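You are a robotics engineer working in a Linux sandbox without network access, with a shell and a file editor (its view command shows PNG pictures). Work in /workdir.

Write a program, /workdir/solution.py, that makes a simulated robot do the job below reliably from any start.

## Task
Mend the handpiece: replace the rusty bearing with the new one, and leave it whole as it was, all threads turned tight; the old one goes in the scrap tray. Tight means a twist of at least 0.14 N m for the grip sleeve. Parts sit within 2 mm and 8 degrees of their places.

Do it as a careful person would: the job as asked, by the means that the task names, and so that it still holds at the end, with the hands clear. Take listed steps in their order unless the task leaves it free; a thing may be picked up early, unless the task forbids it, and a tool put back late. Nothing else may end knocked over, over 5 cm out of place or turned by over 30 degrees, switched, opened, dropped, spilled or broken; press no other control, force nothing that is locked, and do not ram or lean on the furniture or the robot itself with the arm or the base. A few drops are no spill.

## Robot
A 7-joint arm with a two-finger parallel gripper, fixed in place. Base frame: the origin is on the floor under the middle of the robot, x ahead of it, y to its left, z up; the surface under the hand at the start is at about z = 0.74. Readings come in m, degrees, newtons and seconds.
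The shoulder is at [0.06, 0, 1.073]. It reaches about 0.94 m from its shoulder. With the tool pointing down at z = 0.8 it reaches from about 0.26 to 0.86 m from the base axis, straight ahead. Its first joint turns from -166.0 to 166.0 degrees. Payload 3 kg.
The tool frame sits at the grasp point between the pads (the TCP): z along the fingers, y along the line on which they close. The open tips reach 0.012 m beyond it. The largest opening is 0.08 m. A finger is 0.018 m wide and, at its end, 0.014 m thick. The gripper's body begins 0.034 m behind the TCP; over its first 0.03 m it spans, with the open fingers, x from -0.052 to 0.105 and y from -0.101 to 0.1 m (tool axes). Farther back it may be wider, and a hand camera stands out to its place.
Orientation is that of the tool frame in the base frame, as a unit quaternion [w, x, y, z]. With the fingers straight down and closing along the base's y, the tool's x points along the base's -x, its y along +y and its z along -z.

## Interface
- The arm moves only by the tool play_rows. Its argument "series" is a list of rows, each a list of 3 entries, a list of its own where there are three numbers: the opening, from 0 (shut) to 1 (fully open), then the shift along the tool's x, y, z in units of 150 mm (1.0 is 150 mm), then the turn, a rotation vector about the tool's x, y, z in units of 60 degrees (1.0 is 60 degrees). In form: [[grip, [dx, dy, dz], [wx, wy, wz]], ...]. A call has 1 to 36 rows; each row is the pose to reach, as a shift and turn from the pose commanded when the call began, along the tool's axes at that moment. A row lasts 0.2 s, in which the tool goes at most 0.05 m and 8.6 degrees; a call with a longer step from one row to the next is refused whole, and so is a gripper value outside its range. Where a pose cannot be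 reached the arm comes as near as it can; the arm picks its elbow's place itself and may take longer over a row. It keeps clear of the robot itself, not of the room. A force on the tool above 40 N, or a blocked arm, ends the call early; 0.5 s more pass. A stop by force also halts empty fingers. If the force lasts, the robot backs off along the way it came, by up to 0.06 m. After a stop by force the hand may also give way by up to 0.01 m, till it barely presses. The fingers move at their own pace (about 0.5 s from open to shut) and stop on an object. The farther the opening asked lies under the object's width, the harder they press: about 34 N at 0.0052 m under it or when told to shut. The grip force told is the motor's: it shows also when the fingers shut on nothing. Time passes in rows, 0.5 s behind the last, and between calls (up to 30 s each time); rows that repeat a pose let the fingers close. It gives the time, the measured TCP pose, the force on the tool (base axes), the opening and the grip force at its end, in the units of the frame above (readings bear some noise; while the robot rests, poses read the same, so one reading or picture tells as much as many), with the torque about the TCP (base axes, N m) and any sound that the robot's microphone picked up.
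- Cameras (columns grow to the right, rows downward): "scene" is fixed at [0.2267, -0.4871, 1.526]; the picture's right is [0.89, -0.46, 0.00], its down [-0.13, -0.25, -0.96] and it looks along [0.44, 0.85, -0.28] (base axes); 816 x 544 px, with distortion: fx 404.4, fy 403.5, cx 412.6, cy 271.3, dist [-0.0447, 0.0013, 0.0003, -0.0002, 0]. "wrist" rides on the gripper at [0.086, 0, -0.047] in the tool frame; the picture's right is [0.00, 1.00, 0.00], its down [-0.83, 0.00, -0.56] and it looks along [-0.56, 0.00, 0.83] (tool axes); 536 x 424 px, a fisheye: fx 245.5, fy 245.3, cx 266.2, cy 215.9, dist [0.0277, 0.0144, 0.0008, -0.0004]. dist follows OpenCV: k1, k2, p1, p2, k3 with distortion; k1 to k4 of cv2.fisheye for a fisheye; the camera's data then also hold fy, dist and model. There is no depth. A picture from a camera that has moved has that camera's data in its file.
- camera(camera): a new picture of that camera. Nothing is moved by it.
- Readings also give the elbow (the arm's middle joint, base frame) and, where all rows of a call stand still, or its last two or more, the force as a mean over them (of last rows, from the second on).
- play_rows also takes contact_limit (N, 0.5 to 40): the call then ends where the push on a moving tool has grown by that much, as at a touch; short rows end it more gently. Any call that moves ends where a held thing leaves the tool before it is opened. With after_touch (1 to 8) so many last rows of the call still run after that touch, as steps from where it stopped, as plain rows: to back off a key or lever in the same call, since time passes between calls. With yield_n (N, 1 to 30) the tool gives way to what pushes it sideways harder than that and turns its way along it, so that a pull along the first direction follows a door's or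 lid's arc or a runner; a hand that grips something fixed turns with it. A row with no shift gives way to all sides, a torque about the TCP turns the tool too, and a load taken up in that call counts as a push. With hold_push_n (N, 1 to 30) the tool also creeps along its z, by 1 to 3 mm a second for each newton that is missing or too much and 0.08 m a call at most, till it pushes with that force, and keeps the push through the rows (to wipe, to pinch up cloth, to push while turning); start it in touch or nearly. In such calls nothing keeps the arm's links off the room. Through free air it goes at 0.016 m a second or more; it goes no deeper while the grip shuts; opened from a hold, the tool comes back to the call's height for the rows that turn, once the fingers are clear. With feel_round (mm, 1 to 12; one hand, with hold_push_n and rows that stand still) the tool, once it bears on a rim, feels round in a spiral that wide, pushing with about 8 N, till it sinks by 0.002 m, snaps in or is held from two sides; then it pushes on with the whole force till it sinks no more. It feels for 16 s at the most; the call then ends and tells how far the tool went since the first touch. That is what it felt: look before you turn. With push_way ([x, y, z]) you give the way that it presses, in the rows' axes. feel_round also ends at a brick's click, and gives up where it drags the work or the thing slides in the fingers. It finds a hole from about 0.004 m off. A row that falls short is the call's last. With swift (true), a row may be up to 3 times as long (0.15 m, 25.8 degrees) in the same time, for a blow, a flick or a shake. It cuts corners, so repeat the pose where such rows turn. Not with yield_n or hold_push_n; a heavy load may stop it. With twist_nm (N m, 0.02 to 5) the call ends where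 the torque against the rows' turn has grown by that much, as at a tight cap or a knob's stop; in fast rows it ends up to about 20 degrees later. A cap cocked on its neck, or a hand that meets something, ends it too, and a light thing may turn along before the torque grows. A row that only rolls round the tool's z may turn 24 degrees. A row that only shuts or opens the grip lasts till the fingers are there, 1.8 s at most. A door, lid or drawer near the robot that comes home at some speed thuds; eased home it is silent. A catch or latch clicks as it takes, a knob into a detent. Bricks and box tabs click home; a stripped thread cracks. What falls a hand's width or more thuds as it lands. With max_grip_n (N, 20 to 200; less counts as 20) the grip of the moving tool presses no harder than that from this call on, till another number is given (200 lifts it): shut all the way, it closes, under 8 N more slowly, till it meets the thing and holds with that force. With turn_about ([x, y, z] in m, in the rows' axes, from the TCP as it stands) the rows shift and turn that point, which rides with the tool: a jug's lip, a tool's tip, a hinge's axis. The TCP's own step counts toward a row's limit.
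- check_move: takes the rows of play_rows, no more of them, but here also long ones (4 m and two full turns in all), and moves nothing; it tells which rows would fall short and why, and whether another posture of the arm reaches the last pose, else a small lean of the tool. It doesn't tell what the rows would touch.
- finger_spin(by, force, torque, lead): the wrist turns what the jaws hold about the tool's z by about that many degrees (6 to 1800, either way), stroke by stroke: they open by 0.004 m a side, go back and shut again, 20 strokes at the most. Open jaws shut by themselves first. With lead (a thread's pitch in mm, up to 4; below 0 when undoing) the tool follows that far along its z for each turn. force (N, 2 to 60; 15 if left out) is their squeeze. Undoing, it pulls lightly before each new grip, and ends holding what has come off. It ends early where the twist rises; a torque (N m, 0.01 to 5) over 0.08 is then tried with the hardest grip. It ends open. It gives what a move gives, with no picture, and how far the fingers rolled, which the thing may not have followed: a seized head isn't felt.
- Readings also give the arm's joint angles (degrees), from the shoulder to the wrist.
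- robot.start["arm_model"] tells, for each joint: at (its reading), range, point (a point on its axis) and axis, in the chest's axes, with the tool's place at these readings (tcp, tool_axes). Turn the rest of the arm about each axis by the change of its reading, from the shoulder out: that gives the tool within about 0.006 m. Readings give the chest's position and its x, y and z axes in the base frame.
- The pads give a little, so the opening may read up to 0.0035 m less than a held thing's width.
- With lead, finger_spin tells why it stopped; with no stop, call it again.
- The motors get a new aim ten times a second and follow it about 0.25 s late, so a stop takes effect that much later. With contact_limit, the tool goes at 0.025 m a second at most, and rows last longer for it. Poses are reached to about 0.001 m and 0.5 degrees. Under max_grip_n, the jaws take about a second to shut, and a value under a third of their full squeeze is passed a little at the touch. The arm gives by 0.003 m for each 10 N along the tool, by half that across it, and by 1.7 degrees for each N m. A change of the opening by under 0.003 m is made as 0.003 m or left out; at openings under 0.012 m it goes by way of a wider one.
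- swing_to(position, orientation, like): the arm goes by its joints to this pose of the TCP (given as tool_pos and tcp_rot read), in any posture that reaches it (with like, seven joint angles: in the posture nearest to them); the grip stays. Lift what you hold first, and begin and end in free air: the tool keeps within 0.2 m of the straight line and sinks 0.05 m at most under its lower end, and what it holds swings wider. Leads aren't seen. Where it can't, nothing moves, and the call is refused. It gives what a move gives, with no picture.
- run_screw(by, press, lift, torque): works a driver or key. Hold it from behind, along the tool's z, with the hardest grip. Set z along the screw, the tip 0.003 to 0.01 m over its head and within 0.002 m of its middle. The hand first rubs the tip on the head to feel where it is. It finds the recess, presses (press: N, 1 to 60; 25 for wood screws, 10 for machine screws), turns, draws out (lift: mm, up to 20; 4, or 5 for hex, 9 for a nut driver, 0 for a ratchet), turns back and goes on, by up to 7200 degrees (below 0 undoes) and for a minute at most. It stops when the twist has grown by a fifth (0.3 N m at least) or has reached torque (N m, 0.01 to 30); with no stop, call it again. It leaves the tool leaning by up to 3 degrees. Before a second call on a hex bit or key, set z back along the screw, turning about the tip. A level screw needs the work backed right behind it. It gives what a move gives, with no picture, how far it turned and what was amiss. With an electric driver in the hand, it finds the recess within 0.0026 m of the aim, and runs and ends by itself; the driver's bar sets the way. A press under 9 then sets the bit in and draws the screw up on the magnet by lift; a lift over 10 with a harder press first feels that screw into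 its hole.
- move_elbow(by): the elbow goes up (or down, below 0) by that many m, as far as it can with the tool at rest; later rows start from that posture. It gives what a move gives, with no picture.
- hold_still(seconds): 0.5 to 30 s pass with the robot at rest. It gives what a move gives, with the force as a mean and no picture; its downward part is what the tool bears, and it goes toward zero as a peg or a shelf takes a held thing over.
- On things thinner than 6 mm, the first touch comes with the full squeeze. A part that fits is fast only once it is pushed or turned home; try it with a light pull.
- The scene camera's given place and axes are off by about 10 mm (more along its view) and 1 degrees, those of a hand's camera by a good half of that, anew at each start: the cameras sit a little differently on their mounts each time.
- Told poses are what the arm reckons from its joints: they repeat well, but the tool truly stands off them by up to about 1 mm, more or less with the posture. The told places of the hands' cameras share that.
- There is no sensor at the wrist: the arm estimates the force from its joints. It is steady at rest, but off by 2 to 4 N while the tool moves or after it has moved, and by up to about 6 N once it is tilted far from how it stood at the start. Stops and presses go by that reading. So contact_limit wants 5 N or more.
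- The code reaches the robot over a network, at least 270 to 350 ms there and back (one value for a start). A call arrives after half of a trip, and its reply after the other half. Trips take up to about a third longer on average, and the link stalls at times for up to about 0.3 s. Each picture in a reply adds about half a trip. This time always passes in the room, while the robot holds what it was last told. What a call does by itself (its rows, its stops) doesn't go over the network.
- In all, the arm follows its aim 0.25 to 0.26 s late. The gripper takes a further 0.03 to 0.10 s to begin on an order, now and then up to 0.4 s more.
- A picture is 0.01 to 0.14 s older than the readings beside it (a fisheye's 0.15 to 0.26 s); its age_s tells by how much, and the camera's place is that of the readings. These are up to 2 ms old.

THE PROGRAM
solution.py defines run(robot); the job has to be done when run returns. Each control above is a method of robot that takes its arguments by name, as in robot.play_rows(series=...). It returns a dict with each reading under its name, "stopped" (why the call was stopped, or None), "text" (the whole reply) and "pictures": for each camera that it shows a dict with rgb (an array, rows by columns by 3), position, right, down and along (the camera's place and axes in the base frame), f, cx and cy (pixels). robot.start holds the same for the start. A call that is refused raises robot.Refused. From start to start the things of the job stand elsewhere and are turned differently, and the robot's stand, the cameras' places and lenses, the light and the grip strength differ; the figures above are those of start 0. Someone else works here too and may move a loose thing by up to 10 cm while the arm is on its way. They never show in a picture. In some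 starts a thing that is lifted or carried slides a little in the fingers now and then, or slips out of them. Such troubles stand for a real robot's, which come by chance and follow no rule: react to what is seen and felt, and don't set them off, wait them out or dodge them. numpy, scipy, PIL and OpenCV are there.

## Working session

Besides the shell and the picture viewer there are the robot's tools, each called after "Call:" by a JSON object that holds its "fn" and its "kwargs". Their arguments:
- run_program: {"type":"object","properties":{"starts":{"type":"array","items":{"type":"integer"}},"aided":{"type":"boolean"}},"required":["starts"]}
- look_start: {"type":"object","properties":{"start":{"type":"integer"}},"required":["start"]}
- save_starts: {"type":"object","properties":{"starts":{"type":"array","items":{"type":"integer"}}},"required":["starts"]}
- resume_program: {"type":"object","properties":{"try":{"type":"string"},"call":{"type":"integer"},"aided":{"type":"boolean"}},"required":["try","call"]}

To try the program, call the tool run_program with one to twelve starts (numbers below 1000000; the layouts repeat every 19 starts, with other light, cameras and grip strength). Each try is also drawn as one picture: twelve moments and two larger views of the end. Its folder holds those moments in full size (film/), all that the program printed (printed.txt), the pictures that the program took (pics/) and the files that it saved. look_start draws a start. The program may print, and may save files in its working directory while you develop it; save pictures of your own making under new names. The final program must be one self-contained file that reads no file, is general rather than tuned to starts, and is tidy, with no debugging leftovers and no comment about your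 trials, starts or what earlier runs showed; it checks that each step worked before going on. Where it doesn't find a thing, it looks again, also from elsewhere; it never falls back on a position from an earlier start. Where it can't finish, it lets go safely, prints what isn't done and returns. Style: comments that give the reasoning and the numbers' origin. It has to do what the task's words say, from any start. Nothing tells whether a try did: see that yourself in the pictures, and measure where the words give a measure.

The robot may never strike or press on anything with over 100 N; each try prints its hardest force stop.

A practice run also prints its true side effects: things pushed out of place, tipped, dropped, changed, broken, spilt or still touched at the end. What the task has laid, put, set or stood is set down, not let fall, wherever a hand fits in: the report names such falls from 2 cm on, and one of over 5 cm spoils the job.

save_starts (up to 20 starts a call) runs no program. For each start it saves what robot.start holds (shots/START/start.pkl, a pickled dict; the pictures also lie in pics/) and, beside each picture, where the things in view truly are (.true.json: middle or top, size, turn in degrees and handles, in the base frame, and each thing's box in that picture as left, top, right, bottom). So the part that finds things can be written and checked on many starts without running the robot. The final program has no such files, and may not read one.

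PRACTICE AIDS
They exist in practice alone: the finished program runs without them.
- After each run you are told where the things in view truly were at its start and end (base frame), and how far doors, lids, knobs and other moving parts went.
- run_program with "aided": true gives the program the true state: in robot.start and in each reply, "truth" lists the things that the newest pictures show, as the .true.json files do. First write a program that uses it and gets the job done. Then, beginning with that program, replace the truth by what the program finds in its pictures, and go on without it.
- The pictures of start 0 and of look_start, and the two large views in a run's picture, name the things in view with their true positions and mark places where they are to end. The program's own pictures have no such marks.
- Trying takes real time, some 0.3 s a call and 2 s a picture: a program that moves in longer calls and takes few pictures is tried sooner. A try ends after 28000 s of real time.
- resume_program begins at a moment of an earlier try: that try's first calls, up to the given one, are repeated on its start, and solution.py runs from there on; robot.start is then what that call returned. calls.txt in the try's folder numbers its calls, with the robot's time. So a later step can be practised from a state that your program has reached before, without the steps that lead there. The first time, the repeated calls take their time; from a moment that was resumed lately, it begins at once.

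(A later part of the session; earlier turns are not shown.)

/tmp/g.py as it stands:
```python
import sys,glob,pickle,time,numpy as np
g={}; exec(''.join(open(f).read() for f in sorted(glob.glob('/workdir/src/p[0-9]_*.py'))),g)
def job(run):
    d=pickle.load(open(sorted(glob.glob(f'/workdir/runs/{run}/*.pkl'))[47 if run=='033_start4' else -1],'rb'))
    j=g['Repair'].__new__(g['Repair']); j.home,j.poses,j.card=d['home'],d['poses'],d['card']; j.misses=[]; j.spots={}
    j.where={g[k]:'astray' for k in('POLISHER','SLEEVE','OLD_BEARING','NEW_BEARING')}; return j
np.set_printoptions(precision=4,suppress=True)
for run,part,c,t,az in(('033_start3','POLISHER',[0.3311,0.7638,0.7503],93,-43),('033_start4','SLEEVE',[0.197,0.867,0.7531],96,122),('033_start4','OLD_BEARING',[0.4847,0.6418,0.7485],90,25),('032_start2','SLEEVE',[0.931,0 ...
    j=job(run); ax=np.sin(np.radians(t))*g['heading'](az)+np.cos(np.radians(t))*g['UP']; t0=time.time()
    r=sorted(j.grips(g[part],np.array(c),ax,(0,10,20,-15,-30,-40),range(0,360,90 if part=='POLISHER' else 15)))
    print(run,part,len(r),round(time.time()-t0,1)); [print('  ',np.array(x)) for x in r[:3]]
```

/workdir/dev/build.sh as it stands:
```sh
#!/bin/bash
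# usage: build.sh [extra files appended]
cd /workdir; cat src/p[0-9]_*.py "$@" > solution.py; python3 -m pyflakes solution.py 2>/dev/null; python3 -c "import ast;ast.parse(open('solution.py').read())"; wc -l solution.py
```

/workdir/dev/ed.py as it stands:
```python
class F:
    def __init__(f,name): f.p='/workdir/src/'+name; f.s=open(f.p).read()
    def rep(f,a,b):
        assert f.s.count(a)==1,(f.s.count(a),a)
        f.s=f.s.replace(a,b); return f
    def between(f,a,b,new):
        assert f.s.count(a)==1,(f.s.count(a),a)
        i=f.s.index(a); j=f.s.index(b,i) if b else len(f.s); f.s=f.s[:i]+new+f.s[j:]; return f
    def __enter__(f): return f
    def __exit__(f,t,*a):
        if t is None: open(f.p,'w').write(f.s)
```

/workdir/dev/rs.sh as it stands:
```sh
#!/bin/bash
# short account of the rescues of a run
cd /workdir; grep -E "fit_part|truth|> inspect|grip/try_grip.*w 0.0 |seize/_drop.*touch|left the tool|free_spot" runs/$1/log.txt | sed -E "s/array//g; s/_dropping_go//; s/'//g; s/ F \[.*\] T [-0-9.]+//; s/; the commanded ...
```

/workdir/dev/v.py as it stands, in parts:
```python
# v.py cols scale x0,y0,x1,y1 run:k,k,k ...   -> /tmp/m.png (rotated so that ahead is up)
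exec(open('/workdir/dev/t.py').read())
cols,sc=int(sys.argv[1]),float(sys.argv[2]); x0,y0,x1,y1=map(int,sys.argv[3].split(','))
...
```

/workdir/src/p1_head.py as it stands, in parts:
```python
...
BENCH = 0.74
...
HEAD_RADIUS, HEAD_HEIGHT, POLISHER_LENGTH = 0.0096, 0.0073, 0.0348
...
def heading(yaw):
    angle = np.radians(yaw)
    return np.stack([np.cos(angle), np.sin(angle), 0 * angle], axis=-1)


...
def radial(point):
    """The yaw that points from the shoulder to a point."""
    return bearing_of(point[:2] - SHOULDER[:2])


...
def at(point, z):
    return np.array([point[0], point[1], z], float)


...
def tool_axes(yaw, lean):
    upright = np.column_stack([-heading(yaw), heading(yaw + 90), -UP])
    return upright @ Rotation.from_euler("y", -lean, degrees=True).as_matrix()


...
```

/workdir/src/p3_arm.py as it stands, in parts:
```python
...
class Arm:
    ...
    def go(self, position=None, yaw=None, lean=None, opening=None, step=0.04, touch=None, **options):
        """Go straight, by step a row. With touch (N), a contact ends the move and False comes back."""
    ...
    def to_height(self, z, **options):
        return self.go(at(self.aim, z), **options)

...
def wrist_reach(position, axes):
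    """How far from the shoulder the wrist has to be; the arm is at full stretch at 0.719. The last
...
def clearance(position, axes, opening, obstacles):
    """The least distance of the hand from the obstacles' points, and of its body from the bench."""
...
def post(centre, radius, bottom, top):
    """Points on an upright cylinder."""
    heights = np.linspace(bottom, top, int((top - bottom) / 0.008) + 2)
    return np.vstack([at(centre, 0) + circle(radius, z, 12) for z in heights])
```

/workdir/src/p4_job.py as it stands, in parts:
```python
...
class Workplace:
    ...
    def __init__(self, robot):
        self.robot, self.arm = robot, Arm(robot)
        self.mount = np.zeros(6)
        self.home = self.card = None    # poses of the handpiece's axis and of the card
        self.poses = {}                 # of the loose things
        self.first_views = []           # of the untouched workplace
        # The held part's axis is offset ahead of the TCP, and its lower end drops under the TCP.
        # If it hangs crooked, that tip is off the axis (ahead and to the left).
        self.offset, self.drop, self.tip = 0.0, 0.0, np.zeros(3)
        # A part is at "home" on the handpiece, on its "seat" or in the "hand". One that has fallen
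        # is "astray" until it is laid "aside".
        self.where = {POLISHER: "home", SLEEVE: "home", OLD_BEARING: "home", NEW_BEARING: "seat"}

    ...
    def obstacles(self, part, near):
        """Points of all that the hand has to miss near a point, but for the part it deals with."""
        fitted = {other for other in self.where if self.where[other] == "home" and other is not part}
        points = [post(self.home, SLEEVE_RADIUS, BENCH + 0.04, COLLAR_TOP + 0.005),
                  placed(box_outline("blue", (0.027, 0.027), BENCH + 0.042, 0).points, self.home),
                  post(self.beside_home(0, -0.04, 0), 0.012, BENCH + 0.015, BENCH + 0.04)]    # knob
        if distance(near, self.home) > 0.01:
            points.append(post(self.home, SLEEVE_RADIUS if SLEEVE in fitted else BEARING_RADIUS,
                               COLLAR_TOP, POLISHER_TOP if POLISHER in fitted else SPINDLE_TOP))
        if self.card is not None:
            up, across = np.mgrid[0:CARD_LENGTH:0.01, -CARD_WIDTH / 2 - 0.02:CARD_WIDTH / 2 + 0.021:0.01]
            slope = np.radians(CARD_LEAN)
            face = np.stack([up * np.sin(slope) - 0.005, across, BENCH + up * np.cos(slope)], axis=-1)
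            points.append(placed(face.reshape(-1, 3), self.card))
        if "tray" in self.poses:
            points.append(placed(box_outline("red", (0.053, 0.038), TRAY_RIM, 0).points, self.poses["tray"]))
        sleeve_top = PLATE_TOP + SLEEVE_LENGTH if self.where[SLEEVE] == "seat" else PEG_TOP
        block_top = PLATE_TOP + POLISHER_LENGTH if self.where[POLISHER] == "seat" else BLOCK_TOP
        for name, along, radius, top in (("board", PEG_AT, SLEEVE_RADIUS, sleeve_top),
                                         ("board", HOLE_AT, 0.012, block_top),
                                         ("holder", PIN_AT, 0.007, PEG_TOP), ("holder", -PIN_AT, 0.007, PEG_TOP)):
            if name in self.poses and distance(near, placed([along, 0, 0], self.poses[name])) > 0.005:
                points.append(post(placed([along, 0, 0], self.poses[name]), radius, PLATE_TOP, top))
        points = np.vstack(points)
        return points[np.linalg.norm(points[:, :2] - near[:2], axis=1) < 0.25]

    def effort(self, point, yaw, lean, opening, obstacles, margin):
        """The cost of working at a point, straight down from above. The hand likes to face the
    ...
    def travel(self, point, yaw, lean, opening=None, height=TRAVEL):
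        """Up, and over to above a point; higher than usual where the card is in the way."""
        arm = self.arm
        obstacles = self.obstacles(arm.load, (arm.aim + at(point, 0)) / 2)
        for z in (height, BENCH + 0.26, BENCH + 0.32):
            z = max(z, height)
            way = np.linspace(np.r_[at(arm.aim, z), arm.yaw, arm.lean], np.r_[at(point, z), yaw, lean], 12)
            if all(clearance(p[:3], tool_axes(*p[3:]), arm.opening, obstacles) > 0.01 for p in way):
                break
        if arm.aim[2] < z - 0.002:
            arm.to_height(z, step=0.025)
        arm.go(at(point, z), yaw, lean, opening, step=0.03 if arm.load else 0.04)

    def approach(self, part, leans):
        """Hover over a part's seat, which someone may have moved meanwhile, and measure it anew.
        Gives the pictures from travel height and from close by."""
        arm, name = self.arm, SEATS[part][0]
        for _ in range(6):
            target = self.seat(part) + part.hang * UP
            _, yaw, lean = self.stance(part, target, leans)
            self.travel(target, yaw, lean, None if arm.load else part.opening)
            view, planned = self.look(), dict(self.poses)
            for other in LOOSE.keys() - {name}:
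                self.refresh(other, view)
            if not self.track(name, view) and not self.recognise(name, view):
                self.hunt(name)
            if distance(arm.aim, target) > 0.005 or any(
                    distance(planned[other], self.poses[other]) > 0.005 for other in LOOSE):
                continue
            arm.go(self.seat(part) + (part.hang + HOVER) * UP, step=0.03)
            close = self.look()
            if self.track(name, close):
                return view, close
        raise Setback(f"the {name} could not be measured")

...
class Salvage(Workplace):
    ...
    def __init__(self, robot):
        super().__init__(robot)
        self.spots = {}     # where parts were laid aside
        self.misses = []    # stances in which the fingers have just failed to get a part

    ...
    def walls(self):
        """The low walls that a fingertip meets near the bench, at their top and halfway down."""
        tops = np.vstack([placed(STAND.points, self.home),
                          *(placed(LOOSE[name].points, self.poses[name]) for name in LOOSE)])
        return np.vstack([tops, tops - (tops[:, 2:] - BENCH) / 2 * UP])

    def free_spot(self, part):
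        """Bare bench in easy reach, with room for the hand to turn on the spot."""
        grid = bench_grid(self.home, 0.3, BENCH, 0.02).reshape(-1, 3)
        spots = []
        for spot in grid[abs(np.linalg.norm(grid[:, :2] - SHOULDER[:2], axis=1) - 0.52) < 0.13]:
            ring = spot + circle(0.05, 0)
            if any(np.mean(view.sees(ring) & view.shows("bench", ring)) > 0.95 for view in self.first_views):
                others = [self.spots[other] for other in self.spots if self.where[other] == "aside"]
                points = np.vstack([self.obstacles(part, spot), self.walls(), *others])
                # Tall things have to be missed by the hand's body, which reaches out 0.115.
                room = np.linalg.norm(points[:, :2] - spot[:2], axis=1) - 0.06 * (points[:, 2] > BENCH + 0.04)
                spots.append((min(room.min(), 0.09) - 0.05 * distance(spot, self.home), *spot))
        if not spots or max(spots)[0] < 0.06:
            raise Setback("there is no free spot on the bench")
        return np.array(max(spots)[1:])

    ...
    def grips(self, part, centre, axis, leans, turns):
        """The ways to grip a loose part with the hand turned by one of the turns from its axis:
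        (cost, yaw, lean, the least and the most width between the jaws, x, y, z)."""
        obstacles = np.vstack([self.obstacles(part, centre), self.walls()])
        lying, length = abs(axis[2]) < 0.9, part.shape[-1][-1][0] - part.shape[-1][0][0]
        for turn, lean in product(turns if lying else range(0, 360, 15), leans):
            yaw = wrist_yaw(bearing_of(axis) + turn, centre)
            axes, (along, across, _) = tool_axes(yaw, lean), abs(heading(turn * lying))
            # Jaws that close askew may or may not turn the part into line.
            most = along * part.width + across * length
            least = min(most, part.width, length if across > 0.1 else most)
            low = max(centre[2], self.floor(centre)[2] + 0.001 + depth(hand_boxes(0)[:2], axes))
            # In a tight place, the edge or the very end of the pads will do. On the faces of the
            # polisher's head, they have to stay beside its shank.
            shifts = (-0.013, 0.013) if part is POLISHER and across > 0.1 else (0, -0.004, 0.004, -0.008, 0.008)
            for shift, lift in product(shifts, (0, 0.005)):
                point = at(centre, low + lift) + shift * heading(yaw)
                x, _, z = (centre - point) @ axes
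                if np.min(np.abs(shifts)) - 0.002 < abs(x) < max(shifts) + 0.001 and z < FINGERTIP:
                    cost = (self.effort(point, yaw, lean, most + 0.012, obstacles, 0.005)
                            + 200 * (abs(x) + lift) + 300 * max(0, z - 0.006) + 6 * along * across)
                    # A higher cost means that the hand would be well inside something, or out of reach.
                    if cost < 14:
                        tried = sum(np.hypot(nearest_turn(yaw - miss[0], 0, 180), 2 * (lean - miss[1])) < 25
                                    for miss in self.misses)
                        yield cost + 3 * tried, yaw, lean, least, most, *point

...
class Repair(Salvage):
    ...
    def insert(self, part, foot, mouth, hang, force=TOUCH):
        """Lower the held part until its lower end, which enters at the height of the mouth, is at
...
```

```bash
cd /workdir; cat > /tmp/e.py <<'EOF'
import sys; sys.path.insert(0,'/workdir/dev')
from ed import F
with F('p4_job.py') as f:
    f.rep('''        obstacles = np.vstack([self.obstacles(part, centre), self.walls()])
        lying, length =''','''        obstacles, walls = self.obstacles(part, centre), self.walls()
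        lying, length =''')
    f.rep('''                    cost = (self.effort(point, yaw, lean, most + 0.012, obstacles, 0.005)
                            + 200 * (abs(x) + lift) + 300 * max(0, z - 0.006) + 6 * along * across)
''','''                    # No wall may be under the open fingers, nor between them.
                    room = min(clearance(point, axes, opening, walls) for opening in (0, most + 0.012))
                    cost = (self.effort(point, yaw, lean, most + 0.012, obstacles, 0.005)
                            + 1000 * max(0, 0.004 - room) + 200 * (abs(x) + lift)
                            + 300 * max(0, z - 0.006) + 6 * along * across)
''')
EOF
python3 /tmp/e.py; python3 /tmp/g.py;  dev/build.sh dev/debug.py dev/x5.py
```

```text
033_start3 POLISHER 2 0.5
   [ 6.6102 47.     10.      0.0073  0.0073  0.3222  0.7543  0.7544]
   [ 9.4347 47.     10.      0.0073  0.0073  0.3222  0.7543  0.7594]
033_start4 SLEEVE 3 1.6
   [ 11.3833 242.     -40.       0.0255   0.0621   0.1932   0.8599   0.756 ]
   [ 12.3355 242.     -40.       0.0255   0.0621   0.1932   0.8599   0.761 ]
   [ 13.6685 242.     -40.       0.0255   0.0621   0.1951   0.8635   0.756 ]
033_start4 OLD_BEARING 15 2.8
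   [ 8.4534 25.      0.      0.016   0.016   0.4811  0.6401  0.753 ]
   [ 9.3277 25.      0.      0.016   0.016   0.4774  0.6384  0.753 ]
   [  9.8561 205.       0.       0.016    0.016    0.4811   0.6401   0.753 ]
032_start2 SLEEVE 0 6.3
032_start2 OLD_BEARING 0 1.3
1562 solution.py
```

Call:
{"fn": "run_program", "kwargs": {"starts": [3,6,9,10], "aided": true}}

```text
start 3: the program ran to its end; ended at 867 s after 336 calls; force stops 1, the hardest at 40 N; side effects: none; picture: runs/034_start3/film.png
truly, at the start (base frame, m): new bearing middle [0.468, 0.454, 0.765], turned -19.0 degrees; grip sleeve middle [0.395, 0.607, 0.853], turned -45.0 degrees; rubber polisher middle [0.395, 0.607, 0.892], turned -45.0 degrees; scrap tray top [0.591, 0.547, 0.744], turned -55.0 degrees; parts board middle [0.281, 0.72, 0.754], turned -45.0 degrees
truly, at the end (base frame, m): grip sleeve middle [0.395, 0.607, 0.853], turned 90.0 degrees; rubber polisher middle [0.395, 0.607, 0.892], turned -165.0 degrees; rusty bearing middle [0.592, 0.546, 0.747], turned 30.0 degrees; scrap tray top [0.592, 0.548, 0.744], turned -55.0 degrees; leaflet middle [0.437, 0.81, 0.873], turned -41.0 degrees; parts board middle [0.282, 0.72, 0.754], turned -45.0 degrees; bearing holder middle [0.491, 0.446, 0.753], turned -19.0 degrees; scrap tray middle [0.592, 0.548, 0.751], turned -55.0 degrees
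plan ['p1', 'g2', 'r1', 'n2']
polisher: TEST DROP
rusty bearing: TEST DROP
new bearing: TEST DROP
grip sleeve: TEST DROP
The handpiece is mended.

start 6: the program ran to its end; ended at 1493 s after 696 calls; force stops 0; side effects: none; picture: runs/034_start6/film.png
truly, at the start (base frame, m): grip sleeve middle [0.501, 0.571, 0.853], turned -45.0 degrees; rubber polisher middle [0.501, 0.571, 0.892], turned -45.0 degrees; scrap tray top [0.406, 0.474, 0.744], turned -129.0 degrees
truly, at the end (base frame, m): new bearing middle [0.5, 0.572, 0.861], turned -20.0 degrees; grip sleeve middle [0.433, 0.822, 0.753], turned -158.0 degrees; rubber polisher middle [0.56, 0.395, 0.757], turned -68.0 degrees; rusty bearing middle [0.403, 0.477, 0.747], turned -158.0 degrees; scrap tray top [0.409, 0.474, 0.744], turned -129.0 degrees; parts board middle [0.387, 0.685, 0.754], turned -45.0 degrees; scrap tray middle [0.409, 0.474, 0.751], turned -129.0 degrees; leaflet middle [0.767, 0.755, 0.873], turned -57.0 degrees
plan ['p1', 'g2', 'r1', 'n2']
polisher: TEST DROP
rusty bearing: TEST DROP
rusty bearing: the fingers did not close on the rusty bearing
rusty bearing: the fingers did not close on the rusty bearing
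rusty bearing: the fingers did not close on the rusty bearing
new bearing: TEST DROP
grip sleeve: TEST DROP
grip sleeve: the hand cannot get at it
grip sleeve: the hand cannot get at it
grip sleeve: the hand cannot get at it
grip sleeve: the hand cannot get at it
grip sleeve: the hand cannot get at it
grip sleeve: the hand cannot get at it
grip sleeve: the hand cannot get at it
grip sleeve: the hand cannot get at it
grip sleeve: the hand cannot get at it
grip sleeve: the hand cannot get at it
grip sleeve: the hand cannot get at it
grip sleeve: the hand cannot get at it
Could not put on the grip sleeve: the grip sleeve could not be moved.
Not done: put on the grip sleeve; tighten the grip sleeve; put in the polisher; press the polisher home.

start 9: the program ran to its end; ended at 1144 s after 468 calls; force stops 0; side effects: none; picture: runs/034_start9/film.png
truly, at the start (base frame, m): new bearing middle [0.559, 0.43, 0.765], turned -68.0 degrees; grip sleeve middle [0.465, 0.536, 0.853], turned -45.0 degrees; rubber polisher middle [0.465, 0.536, 0.892], turned -45.0 degrees; scrap tray top [0.66, 0.462, 0.744], turned -45.0 degrees
truly, at the end (base frame, m): grip sleeve middle [0.465, 0.536, 0.853], turned 178.0 degrees; rubber polisher middle [0.465, 0.536, 0.892], turned 135.0 degrees; rusty bearing middle [0.666, 0.468, 0.747], turned -148.0 degrees; scrap tray top [0.66, 0.462, 0.744], turned -45.0 degrees; parts board middle [0.352, 0.649, 0.754], turned -45.0 degrees; bearing holder middle [0.568, 0.408, 0.753], turned -68.0 degrees; scrap tray middle [0.66, 0.462, 0.751], turned -45.0 degrees; leaflet middle [0.647, 0.777, 0.873], turned -60.0 degrees
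plan ['p1', 'g2', 'r1', 'n2']
polisher: TEST DROP
polisher: the polisher slipped out of the fingers
rusty bearing: TEST DROP
new bearing: TEST DROP
grip sleeve: TEST DROP
grip sleeve: the grip sleeve slipped out of the fingers
The handpiece is mended.

start 10: the program ran to its end; ended at 1092 s after 435 calls; force stops 0; side effects: none; picture: runs/034_start10/film.png
truly, at the start (base frame, m): new bearing middle [0.534, 0.521, 0.765], turned -39.0 degrees; grip sleeve middle [0.465, 0.607, 0.853], turned -45.0 degrees; rubber polisher middle [0.465, 0.607, 0.892], turned -45.0 degrees; scrap tray top [0.642, 0.556, 0.744], turned -40.0 degrees
truly, at the end (base frame, m): grip sleeve middle [0.465, 0.607, 0.853], turned 2.0 degrees; rubber polisher middle [0.465, 0.607, 0.892], turned 164.0 degrees; rusty bearing middle [0.646, 0.565, 0.747], turned 169.0 degrees; scrap tray top [0.642, 0.556, 0.744], turned -40.0 degrees; bearing holder middle [0.552, 0.506, 0.753], turned -39.0 degrees; parts board middle [0.351, 0.721, 0.754], turned -45.0 degrees; scrap tray middle [0.642, 0.556, 0.751], turned -40.0 degrees; leaflet middle [0.69, 0.793, 0.873], turned -33.0 degrees
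plan ['p1', 'g2', 'r1', 'n2']
polisher: TEST DROP
rusty bearing: TEST DROP
rusty bearing: the arm fell short of a pose
rusty bearing: the arm fell short of a pose
rusty bearing: the arm fell short of a pose
rusty bearing: the arm fell short of a pose
rusty bearing: the arm fell short of a pose
rusty bearing: the arm fell short of a pose
rusty bearing: the arm fell short of a pose
rusty bearing: the arm fell short of a pose
rusty bearing: the arm fell short of a pose
new bearing: TEST DROP
grip sleeve: TEST DROP
polisher: it was not found
The handpiece is mended.
```

```bash
cd /workdir; echo "--3"; grep -nE "force|blocked" runs/034_start3/log.txt | grep -v touch | cut -c1-220; grep -n -B4 -A2 -E "over 40|40 N|force on" runs/034_start3/log.txt | cut -c1-200 | head -20; echo "--10"; dev/rs.sh 034_start10 | grep -A14 "rusty" | head -24;  grep -n -B3 "bring/let_go" runs/034_start10/log.txt | sed -n 8,24p | cut -c1-200; echo "--6"; dev/rs.sh 034_start6 | grep -A8 "grip sleeve" | head -12; echo "--9"; grep -B3 "left the tool" runs/034_start9/log.txt | cut -c1-170
```

```text
--3
261: 484.6 fit/insert/_dropping_go play [0.3957, 0.6073, 0.871] y45 l0 F [-2.0, 0.3, 2.3] T 0.02 w 0.015 36.1 J3 12 6 row 12: the force on the tool passed its limit at 40 N (the  
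257- 476.4 over_home/travel/_dropping_go play [0.4367, 0.5238, 0.9399] y-269 l0 F [-1.0, 2.0, 0.7] T -0.07 w 0.015 35.6 J3 19   
258- 478.9 over_home/travel/_dropping_go play [0.395, 0.6072, 0.9398] y45 l0 F [-1.8, 0.0, 1.0] T 0.13 w 0.015 36.3 J3 13   
259-   pic 054_bring-fit [('new be', [0.394, 0.606, 0.93], 0)]
260- 481.4 fit/insert/_dropping_go play [0.395, 0.6071, 0.9085] y45 l0 F [-1.8, -0.2, 0.6] T 0.0 w 0.015 35.8 J3 12   
261: 484.6 fit/insert/_dropping_go play [0.3957, 0.6073, 0.871] y45 l0 F [-2.0, 0.3, 2.3] T 0.02 w 0.015 36.1 J3 12 6 row 12: the force on the tool passed its limit at 40 N (the  
262- 486.0 fit/release/_dropping_go play [0.3956, 0.6073, 0.8709] y45 l0 F [-2.0, 1.0, 0.7] T 0.16 w 0.032 0.1 J3 12   
263-     > stance new bearing [0.3952 0.6071 0.862 ] [ 0.   44.83  0.  ]
--10
 > fit_part [rusty bearing] (0.74, ([0.582 , 0.6545, 0.7433]), tilt, 180, az, -133)
 > inspect [0.582 0.6545 0.74 ]
 truth [([0.582, 0.654, 0.743], 0)] earlier True
 > fit_part [rusty bearing] (0.69, ([0.5818, 0.6547, 0.7434]), tilt, 180, az, -37)
 > fit_part [rusty bearing] (0.69, ([0.5817, 0.6547, 0.7434]), tilt, 180, az, -10)
 truth [([0.582, 0.654, 0.743], 0)]
 > fit_part [new bearing] (0.6, ([0.5056, 0.5477, 0.7435]), tilt, 179, az, 35)
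 > fit_part [new bearing] (0.29, ([0.5341, 0.5215, 0.7663]), tilt, 180, az, 130)
 > fit_part [new bearing] (0.23, ([0.3399, 0.7408, 0.7731]), tilt, 0, az, 163)
 > inspect [0.5056 0.5477 0.74 ]
 truth [([0.505, 0.547, 0.743], 0)] earlier True
 > fit_part [new bearing] (0.59, ([0.5053, 0.5477, 0.7436]), tilt, 178, az, 87)
 > fit_part [new bearing] (0.59, ([0.5053, 0.5477, 0.7436]), tilt, 3, az, -123)
 > fit_part [new bearing] (0.41, ([0.5363, 0.522 , 0.7541]), tilt, 6, az, 171)
 > fit_part [new bearing] (0.4, ([0.497 , 0.5791, 0.7485]), tilt, 90, az, -139)
 > fit_part [new bearing] (0.34, ([0.4751, 0.5624, 0.7437]), tilt, 3, az, 58)
 truth [([0.505, 0.547, 0.743], 0)]
 > fit_part [grip sleeve] (0.3, ([0.388 , 0.6774, 0.7711]), tilt, 93, az, 125)
 > fit_part [grip sleeve] (0.32, ([0.388 , 0.6806, 0.7631]), tilt, 96, az, 126)
140- 289.7 approach/travel/_dropping_go play [0.5508, 0.5813, 0.9404] y55 l4 F [-0.2, 0.0, 0.7] T 0.09 w 0.0481 0.1 J3 10   ['heard: thud']
141: 290.9 bring/let_go/_dropping_go play [0.5514, 0.581, 0.9404] y55 l4 F [-0.1, -0.4, 0.9] T 0.11 w 0.0481 0.1 J3 10   
--
229-     > stance new bearing [0.4654 0.6071 0.862 ] [ 0.   44.81  0.  ]
230- 411.4 over_home/travel/_dropping_go play [0.5333, 0.5214, 0.9398] y-265 l0 F [0.0, -0.4, 0.4] T -0.05 w 0.0161 31.8 J3 2   
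231- 413.3 over_home/travel/_dropping_go play [0.485, 0.583, 0.9405] y59 l0 F [0.1, 0.2, -0.4] T 0.03 w 0.0481 0.0 J3 -3   ['heard: thud']
232: 414.6 bring/let_go/_dropping_go play [0.4851, 0.5829, 0.9405] y59 l0 F [0.1, 0.3, -0.4] T 0.04 w 0.0481 0.1 J3 -3   
--
311-     > stance grip sleeve [0.4654 0.6071 0.8595] [ 0.   44.81  0.  ]
312- 523.8 over_home/travel/_dropping_go play [0.3335, 0.7388, 0.9405] y5 l0 F [0.1, 1.0, -0.5] T 0.03 w 0.0258 30.9 J3 -6   
313- 526.1 over_home/travel/_dropping_go play [0.4656, 0.6072, 0.9404] y45 l0 F [-0.1, 0.1, 0.3] T 0.06 w 0.0478 0.1 J3 -4   
314: 527.4 bring/let_go/_dropping_go play [0.4657, 0.607, 0.94] y45 l0 F [-0.1, 0.7, 0.3] T 0.09 w 0.0478 0.1 J3 -4   
--
445-   pic 080_find-_insp2-inspect 
446-     truth [] earlier True
447-     > fit_part ['polisher'] (0.05, array([0.3375, 0.4733, 0.7502]), 'tilt', 74, 'az', -38)
448: 837.3 bring/let_go/_dropping_go play [0.3456, 0.467, 0.83] y-195 l0 F [0.7, 0.4, 1.6] T 0.06 w 0.0796 0.1 J3 11   
--6
 > fit_part [grip sleeve] (0.35, ([0.432 , 0.8232, 0.7531]), tilt, 96, az, 87)
 > fit_part [grip sleeve] (0.35, ([0.4321, 0.8231, 0.7531]), tilt, 96, az, 88)
 > inspect [0.432 0.8232 0.74 ]
 truth [([0.433, 0.822, 0.753], 96)] earlier True
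 > fit_part [grip sleeve] (0.43, ([0.4323, 0.8237, 0.7531]), tilt, 96, az, 86)
 > fit_part [grip sleeve] (0.43, ([0.4324, 0.8237, 0.7531]), tilt, 96, az, 86)
 > fit_part [grip sleeve] (0.43, ([0.4324, 0.824 , 0.7531]), tilt, 96, az, 86)
 > free_spot [grip sleeve] [0.2996 0.5724 0.74 ]
 truth [([0.433, 0.822, 0.753], 96)]
 > fit_part [grip sleeve] (0.35, ([0.4317, 0.8232, 0.7531]), tilt, 96, az, 87)
 > fit_part [grip sleeve] (0.34, ([0.4316, 0.8216, 0.7533]), tilt, 97, az, 88)
 > fit_part [grip sleeve] (0.3, ([0.4321, 0.8277, 0.7522]), tilt, 97, az, 87)
--9
 117.2 rescue/lay_aside/_dropping_go play [0.4514, 0.6257, 0.7831] y-56 l0 F [0.7, -2.0, -1.2] T 0.0 w 0.0183 32.7 J3 -5   
 119.7 lay_aside/travel/_dropping_go play [0.4525, 0.6242, 0.94] y-56 l0 F [-0.2, -1.5, -0.1] T 0.1 w 0.0183 33.2 J3 -6   
 124.1 lay_aside/travel/_dropping_go play [0.3851, 0.4825, 0.9401] y87 l0 F [0.9, -1.8, 0.5] T 0.07 w 0.0183 33.8 J3 18   
 125.6 lay_aside/travel/_dropping_go play [0.3748, 0.4577, 0.9398] y-248 l0 F [0.8, -2.2, 1.0] T 0.09 w 0.0 24.2 J3 22  row 4: the held thing left the tool; the commanded
--
 710.4 _seize2/seize/_dropping_go play [0.2861, 0.4812, 0.7562] y45 l40 F [1.5, -3.5, 0.9] T -0.2 w 0.0381 0.1 J3 -6 8  
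 712.1 grip/try_grip/_dropping_go play [0.2862, 0.4812, 0.7562] y45 l40 F [1.6, -3.4, 0.9] T -0.2 w 0.0253 33.0 J3 -6   
 714.0 take/rescue/_dropping_go play [0.2862, 0.4808, 0.7862] y45 l40 F [1.8, -1.2, 1.1] T -0.23 w 0.0253 32.7 J3 -6   
 715.6 rescue/travel/_dropping_go play [0.2861, 0.4813, 0.8766] y45 l40 F [1.8, -0.6, 1.2] T -0.1 w 0.0 25.5 J3 -6  row 5: the held thing left the tool; the commanded pos
```

```bash
cd /workdir; sed -n 178,218p runs/034_start10/log.txt | grep -v fit_part | cut -c1-200; sed -n 405,450p runs/034_start10/log.txt | grep -E "polisher|pic" | cut -c1-150 | tail -8; dev/rs.sh 034_start10 | head -12; dev/rs.sh 034_start10 | tail -14
```

```text
 338.7 seize/travel/_dropping_go play [0.5851, 0.6564, 0.9404] y-143 l20 F [-1.5, -0.4, 0.7] T -0.05 w 0.0284 0.2 J3 30   
 346.9 _seize2/seize/_dropping_go play [0.5855, 0.6571, 0.7988] y-143 l20 F [-0.7, 1.1, 0.6] T 0.0 w 0.0284 0.1 J3 26 8  
 350.2 _seize2/seize/_dropping_go play [0.5853, 0.6576, 0.7551] y-143 l20 F [0.2, 1.0, 1.3] T -0.02 w 0.0284 0.1 J3 25 8  
 351.7 grip/try_grip/_dropping_go play [0.5854, 0.6576, 0.7553] y-143 l20 F [0.3, 1.1, 1.4] T -0.01 w 0.015 31.2 J3 25   
 353.6 take/rescue/_dropping_go play [0.5859, 0.6569, 0.7852] y-143 l20 F [0.0, 0.3, -0.4] T -0.03 w 0.015 30.8 J3 26   
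     > stance rusty bearing [0.6383 0.5528 0.755 ] [ 2.62 64.81  8.  ]
 356.8 approach/travel/_dropping_go play [0.5855, 0.6574, 0.9401] y-143 l20 F [-0.1, 0.2, 0.3] T 0.02 w 0.015 30.8 J3 30   
 359.2 approach/travel/_dropping_go play [0.6001, 0.6242, 0.9401] y-189 l12 F [0.8, 0.2, -1.1] T -0.04 w 0.015 30.8 J3 16   
     > stance rusty bearing [0.6383 0.5528 0.755 ] [ 2.62 64.81  8.  ]
 360.9 approach/travel/_dropping_go play [0.6001, 0.6203, 0.9399] y-192 l11 F [0.0, 0.8, 0.0] T -0.02 w 0.015 31.3 J3 12   
     > stance rusty bearing [0.6383 0.5528 0.755 ] [ 2.62 64.81  8.  ]
 362.6 approach/travel/_dropping_go play [0.5999, 0.6161, 0.9391] y-196 l10 F [0.7, 0.3, 0.0] T 0.0 w 0.015 30.3 J3 9   
     > stance rusty bearing [0.6383 0.5528 0.755 ] [ 2.62 64.81  8.  ]
 364.3 approach/travel/_dropping_go play [0.5999, 0.6119, 0.9393] y-200 l10 F [1.1, -0.2, 0.1] T 0.02 w 0.015 31.3 J3 9   
     > stance rusty bearing [0.6383 0.5528 0.755 ] [ 2.62 64.81  8.  ]
 366.0 approach/travel/_dropping_go play [0.6006, 0.6078, 0.9388] y-204 l9 F [0.8, 1.8, -0.1] T 0.11 w 0.015 31.2 J3 8   
     > stance rusty bearing [0.6383 0.5528 0.755 ] [ 2.62 64.81  8.  ]
 367.7 approach/travel/_dropping_go play [0.6004, 0.6046, 0.939] y-208 l8 F [-0.7, 1.6, -0.1] T 0.04 w 0.015 31.4 J3 8   
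     > stance rusty bearing [0.6383 0.5528 0.755 ] [ 2.62 64.81  8.  ]
 369.4 approach/travel/_dropping_go play [0.6015, 0.6008, 0.9389] y-211 l7 F [-0.6, 1.0, 0.6] T -0.04 w 0.015 31.0 J3 8   
     > stance rusty bearing [0.6383 0.5528 0.755 ] [ 2.62 64.81  8.  ]
 371.3 approach/travel/_dropping_go play [0.6026, 0.5971, 0.9391] y-215 l7 F [0.6, 1.1, 0.4] T 0.06 w 0.015 31.2 J3 5   
     > stance rusty bearing [0.6383 0.5528 0.755 ] [ 2.62 64.81  8.  ]
 373.2 approach/travel/_dropping_go play [0.6046, 0.5888, 0.9383] y-226 l5 F [1.1, 1.4, 0.0] T 0.03 w 0.015 30.9 J3 4   
     > stance rusty bearing [0.6383 0.5528 0.755 ] [ 2.62 64.81  8.  ]
 376.7 approach/travel/_dropping_go play [0.6395, 0.5527, 0.9402] y65 l8 F [0.2, 0.8, -0.2] T -0.04 w 0.0149 31.4 J3 -4   
   pic 037_bring-scrap-approach [('rusty ', [0.644, 0.562, 0.932], 28)]
 379.4 scrap/approach/_dropping_go play [0.6388, 0.5532, 0.7997] y65 l8 F [-0.1, -0.3, 0.1] T -0.03 w 0.0149 31.3 J3 -2   
   pic 038_bring-scrap-approach [('rusty ', [0.643, 0.563, 0.792], 28)]
 381.6 bring/scrap/_dropping_go play [0.6391, 0.5532, 0.7697] y65 l8 F [0.7, 0.7, -0.1] T 0.02 w 0.0149 31.1 J3 -2   
 383.5 bring/scrap/_dropping_go play [0.6388, 0.5534, 0.7588] y65 l8 F [0.4, 0.4, 0.7] T 0.09 w 0.0148 31.3 J3 -2 6 row 6: touch; the commanded pose now lies on the row's line, 
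 384.8 bring/scrap/_dropping_go play [0.6386, 0.5536, 0.7596] y65 l8 F [0.4, 0.6, -0.5] T 0.07 w 0.0148 31.2 J3 -2   
 386.3 scrap/release/_dropping_go play [0.6387, 0.5536, 0.7597] y65 l8 F [0.2, 0.6, -0.5] T 0.07 w 0.0298 0.1 J3 -2   
 388.0 bring/scrap/_dropping_go play [0.6387, 0.5527, 0.7802] y65 l8 F [-0.4, 0.3, 0.1] T 0.13 w 0.0298 0.0 J3 -2   
 389.6 scrap/try_grip/_dropping_go play [0.6387, 0.5527, 0.7802] y65 l8 F [-0.4, 0.3, 0.2] T 0.14 w 0.0 24.2 J3 -2   
 391.2 try_grip/release/_dropping_go play [0.6387, 0.5527, 0.7802] y65 l8 F [-0.4, 0.3, 0.2] T 0.14 w 0.03 0.0 J3 -2   
 393.6 scrap/look_from_above/_dropping_go play [0.639, 0.5523, 0.9401] y65 l8 F [1.0, 0.4, -0.5] T 0.12 w 0.03 0.0 J3 -2   
   pic 039_bring-scrap-look_from_above 
     > is_seated ['rusty bearing'] True
     > shared_lean ['new bearing'] 0
     > stance new bearing [0.5338 0.5214 0.766 ] [ 0.5  94.81  0.  ]
   pic 075_bring-fit [('grip s', [0.467, 0.61, 0.938], 2)]
   pic 076_bring-fit 
   pic 077_tighten-run_down 
   pic 078_find-_insp2-inspect 
   pic 079_find-_insp2-inspect 
   pic 080_find-_insp2-inspect 
     > fit_part ['polisher'] (0.05, array([0.3375, 0.4733, 0.7502]), 'tilt', 74, 'az', -38)
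     > stance polisher [0.4654 0.6071 0.9052] [ 0.   44.81  0.  ]
 > fit_part [polisher] (0.46, ([0.3969, 0.6731, 0.744 ]), tilt, 179, az, 146)
 > inspect [0.3969 0.6731 0.74 ]
 truth [([0.397, 0.671, 0.757], 180)] earlier True
 > fit_part [polisher] (0.52, ([0.3971, 0.6715, 0.7453]), tilt, 179, az, -72)
 > fit_part [polisher] (0.52, ([0.397 , 0.6719, 0.7452]), tilt, 174, az, -17)
 > free_spot [polisher] [0.3454 0.4671 0.74 ]
 truth [([0.397, 0.671, 0.757], 180)]
 > fit_part [rusty bearing] (0.74, ([0.582 , 0.6545, 0.7433]), tilt, 180, az, -133)
 > inspect [0.582 0.6545 0.74 ]
 truth [([0.582, 0.654, 0.743], 0)] earlier True
 > fit_part [rusty bearing] (0.69, ([0.5818, 0.6547, 0.7434]), tilt, 180, az, -37)
 > fit_part [rusty bearing] (0.69, ([0.5817, 0.6547, 0.7434]), tilt, 180, az, -10)
 > fit_part [polisher] (0.6, ([0.3068, 0.54 , 0.7445]), tilt, 180, az, -110)
 > fit_part [polisher] (0.6, ([0.3068, 0.5402, 0.7446]), tilt, 179, az, 98)
 > free_spot [polisher] [0.3454 0.4671 0.74 ]
 truth []
 > inspect [0.3454 0.4671 0.74 ]
 truth [([0.346, 0.467, 0.757], 180)] earlier True
 > fit_part [polisher] (0.62, ([0.3457, 0.4672, 0.7444]), tilt, 180, az, 102)
 > fit_part [polisher] (0.62, ([0.3457, 0.4672, 0.7445]), tilt, 180, az, 50)
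 truth [([0.346, 0.467, 0.757], 180)]
 > inspect [0.3454 0.4671 0.74 ]
 truth [([0.352, 0.463, 0.75], 90)] earlier True
 > fit_part [polisher] (0.69, ([0.3396, 0.4651, 0.7506]), tilt, 89, az, 174)
 > fit_part [polisher] (0.69, ([0.3397, 0.4652, 0.7504]), tilt, 90, az, 174)
 truth [([0.352, 0.463, 0.75], 90)]
```

```bash
cd /workdir; cat > /tmp/e.py <<'EOF'
import sys; sys.path.insert(0,'/workdir/dev')
from ed import F
with F('p4_job.py') as f:
    f.between('''        """Up, and over to above a point; higher than usual''','''    def approach(self''','''        """Up, and over to above a point; higher than usual where the card is in the way."""
        arm = self.arm
        obstacles = self.obstacles(arm.load, (arm.aim + at(point, 0)) / 2)
        for z in (height, BENCH + 0.26, BENCH + 0.32):
            z = max(z, height)
            way = np.linspace(np.r_[at(arm.aim, z), arm.yaw, arm.lean], np.r_[at(point, z), yaw, lean], 12)
            if all(clearance(p[:3], tool_axes(*p[3:]), arm.opening, obstacles) > 0.01 for p in way):
                break
        if arm.aim[2] < z - 0.002:
            arm.to_height(z, step=0.025)
        # Far out, the hand reaches only while it leans outwards; it draws in to turn.
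        step, excess = 0.03 if arm.load else 0.04, max(wrist_reach(p[:3], tool_axes(*p[3:])) for p in way) - 0.715
        if excess > 0:
            inward = -(excess + 0.015) * heading(radial(point))
            arm.go(at(arm.aim, z) + inward, step=step)
            arm.go(at(point, z) + inward, yaw, lean, opening, step=step)
        arm.go(at(point, z), yaw, lean, opening, step=step)

''')
    f.rep('''        self.first_views = []           # of the untouched workplace
''','''        self.first_views = []           # of the untouched workplace
        self.spots = {}                 # where parts were laid aside
''')
    f.rep('''        self.spots = {}     # where parts were laid aside
''','')
    f.rep('''        points = np.vstack(points)
        return points[np''','''        points += [post(spot, 0.02, BENCH, BENCH + POLISHER_LENGTH) for other, spot in self.spots.items()
                   if self.where[other] == "aside" and other is not part]
        points = np.vstack(points)
        return points[np''')
    f.rep('''                others = [self.spots[other] for other in self.spots if self.where[other] == "aside"]
                points = np.vstack([self.obstacles(part, spot), self.walls(), *others])
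''','''                points = np.vstack([self.obstacles(part, spot), self.walls()])
''')
EOF
python3 /tmp/e.py; grep -n "def travel" -A22 src/p4_job.py; dev/build.sh dev/debug.py
```

```text
225:    def travel(self, point, yaw, lean, opening=None, height=TRAVEL):
226-        """Up, and over to above a point; higher than usual where the card is in the way."""
227-        arm = self.arm
228-        obstacles = self.obstacles(arm.load, (arm.aim + at(point, 0)) / 2)
229-        for z in (height, BENCH + 0.26, BENCH + 0.32):
230-            z = max(z, height)
231-            way = np.linspace(np.r_[at(arm.aim, z), arm.yaw, arm.lean], np.r_[at(point, z), yaw, lean], 12)
232-            if all(clearance(p[:3], tool_axes(*p[3:]), arm.opening, obstacles) > 0.01 for p in way):
233-                break
234-        if arm.aim[2] < z - 0.002:
235-            arm.to_height(z, step=0.025)
236-        # Far out, the hand reaches only while it leans outwards; it draws in to turn.
237-        step, excess = 0.03 if arm.load else 0.04, max(wrist_reach(p[:3], tool_axes(*p[3:])) for p in way) - 0.715
238-        if excess > 0:
239-            inward = -(excess + 0.015) * heading(radial(point))
240-            arm.go(at(arm.aim, z) + inward, step=step)
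241-            arm.go(at(point, z) + inward, yaw, lean, opening, step=step)
242-        arm.go(at(point, z), yaw, lean, opening, step=step)
243-
244-    def approach(self, part, leans):
245-        """Hover over a part's seat, which someone may have moved meanwhile, and measure it anew.
246-        Gives the pictures from travel height and from close by."""
247-        arm, name = self.arm, SEATS[part][0]
1538 solution.py
```

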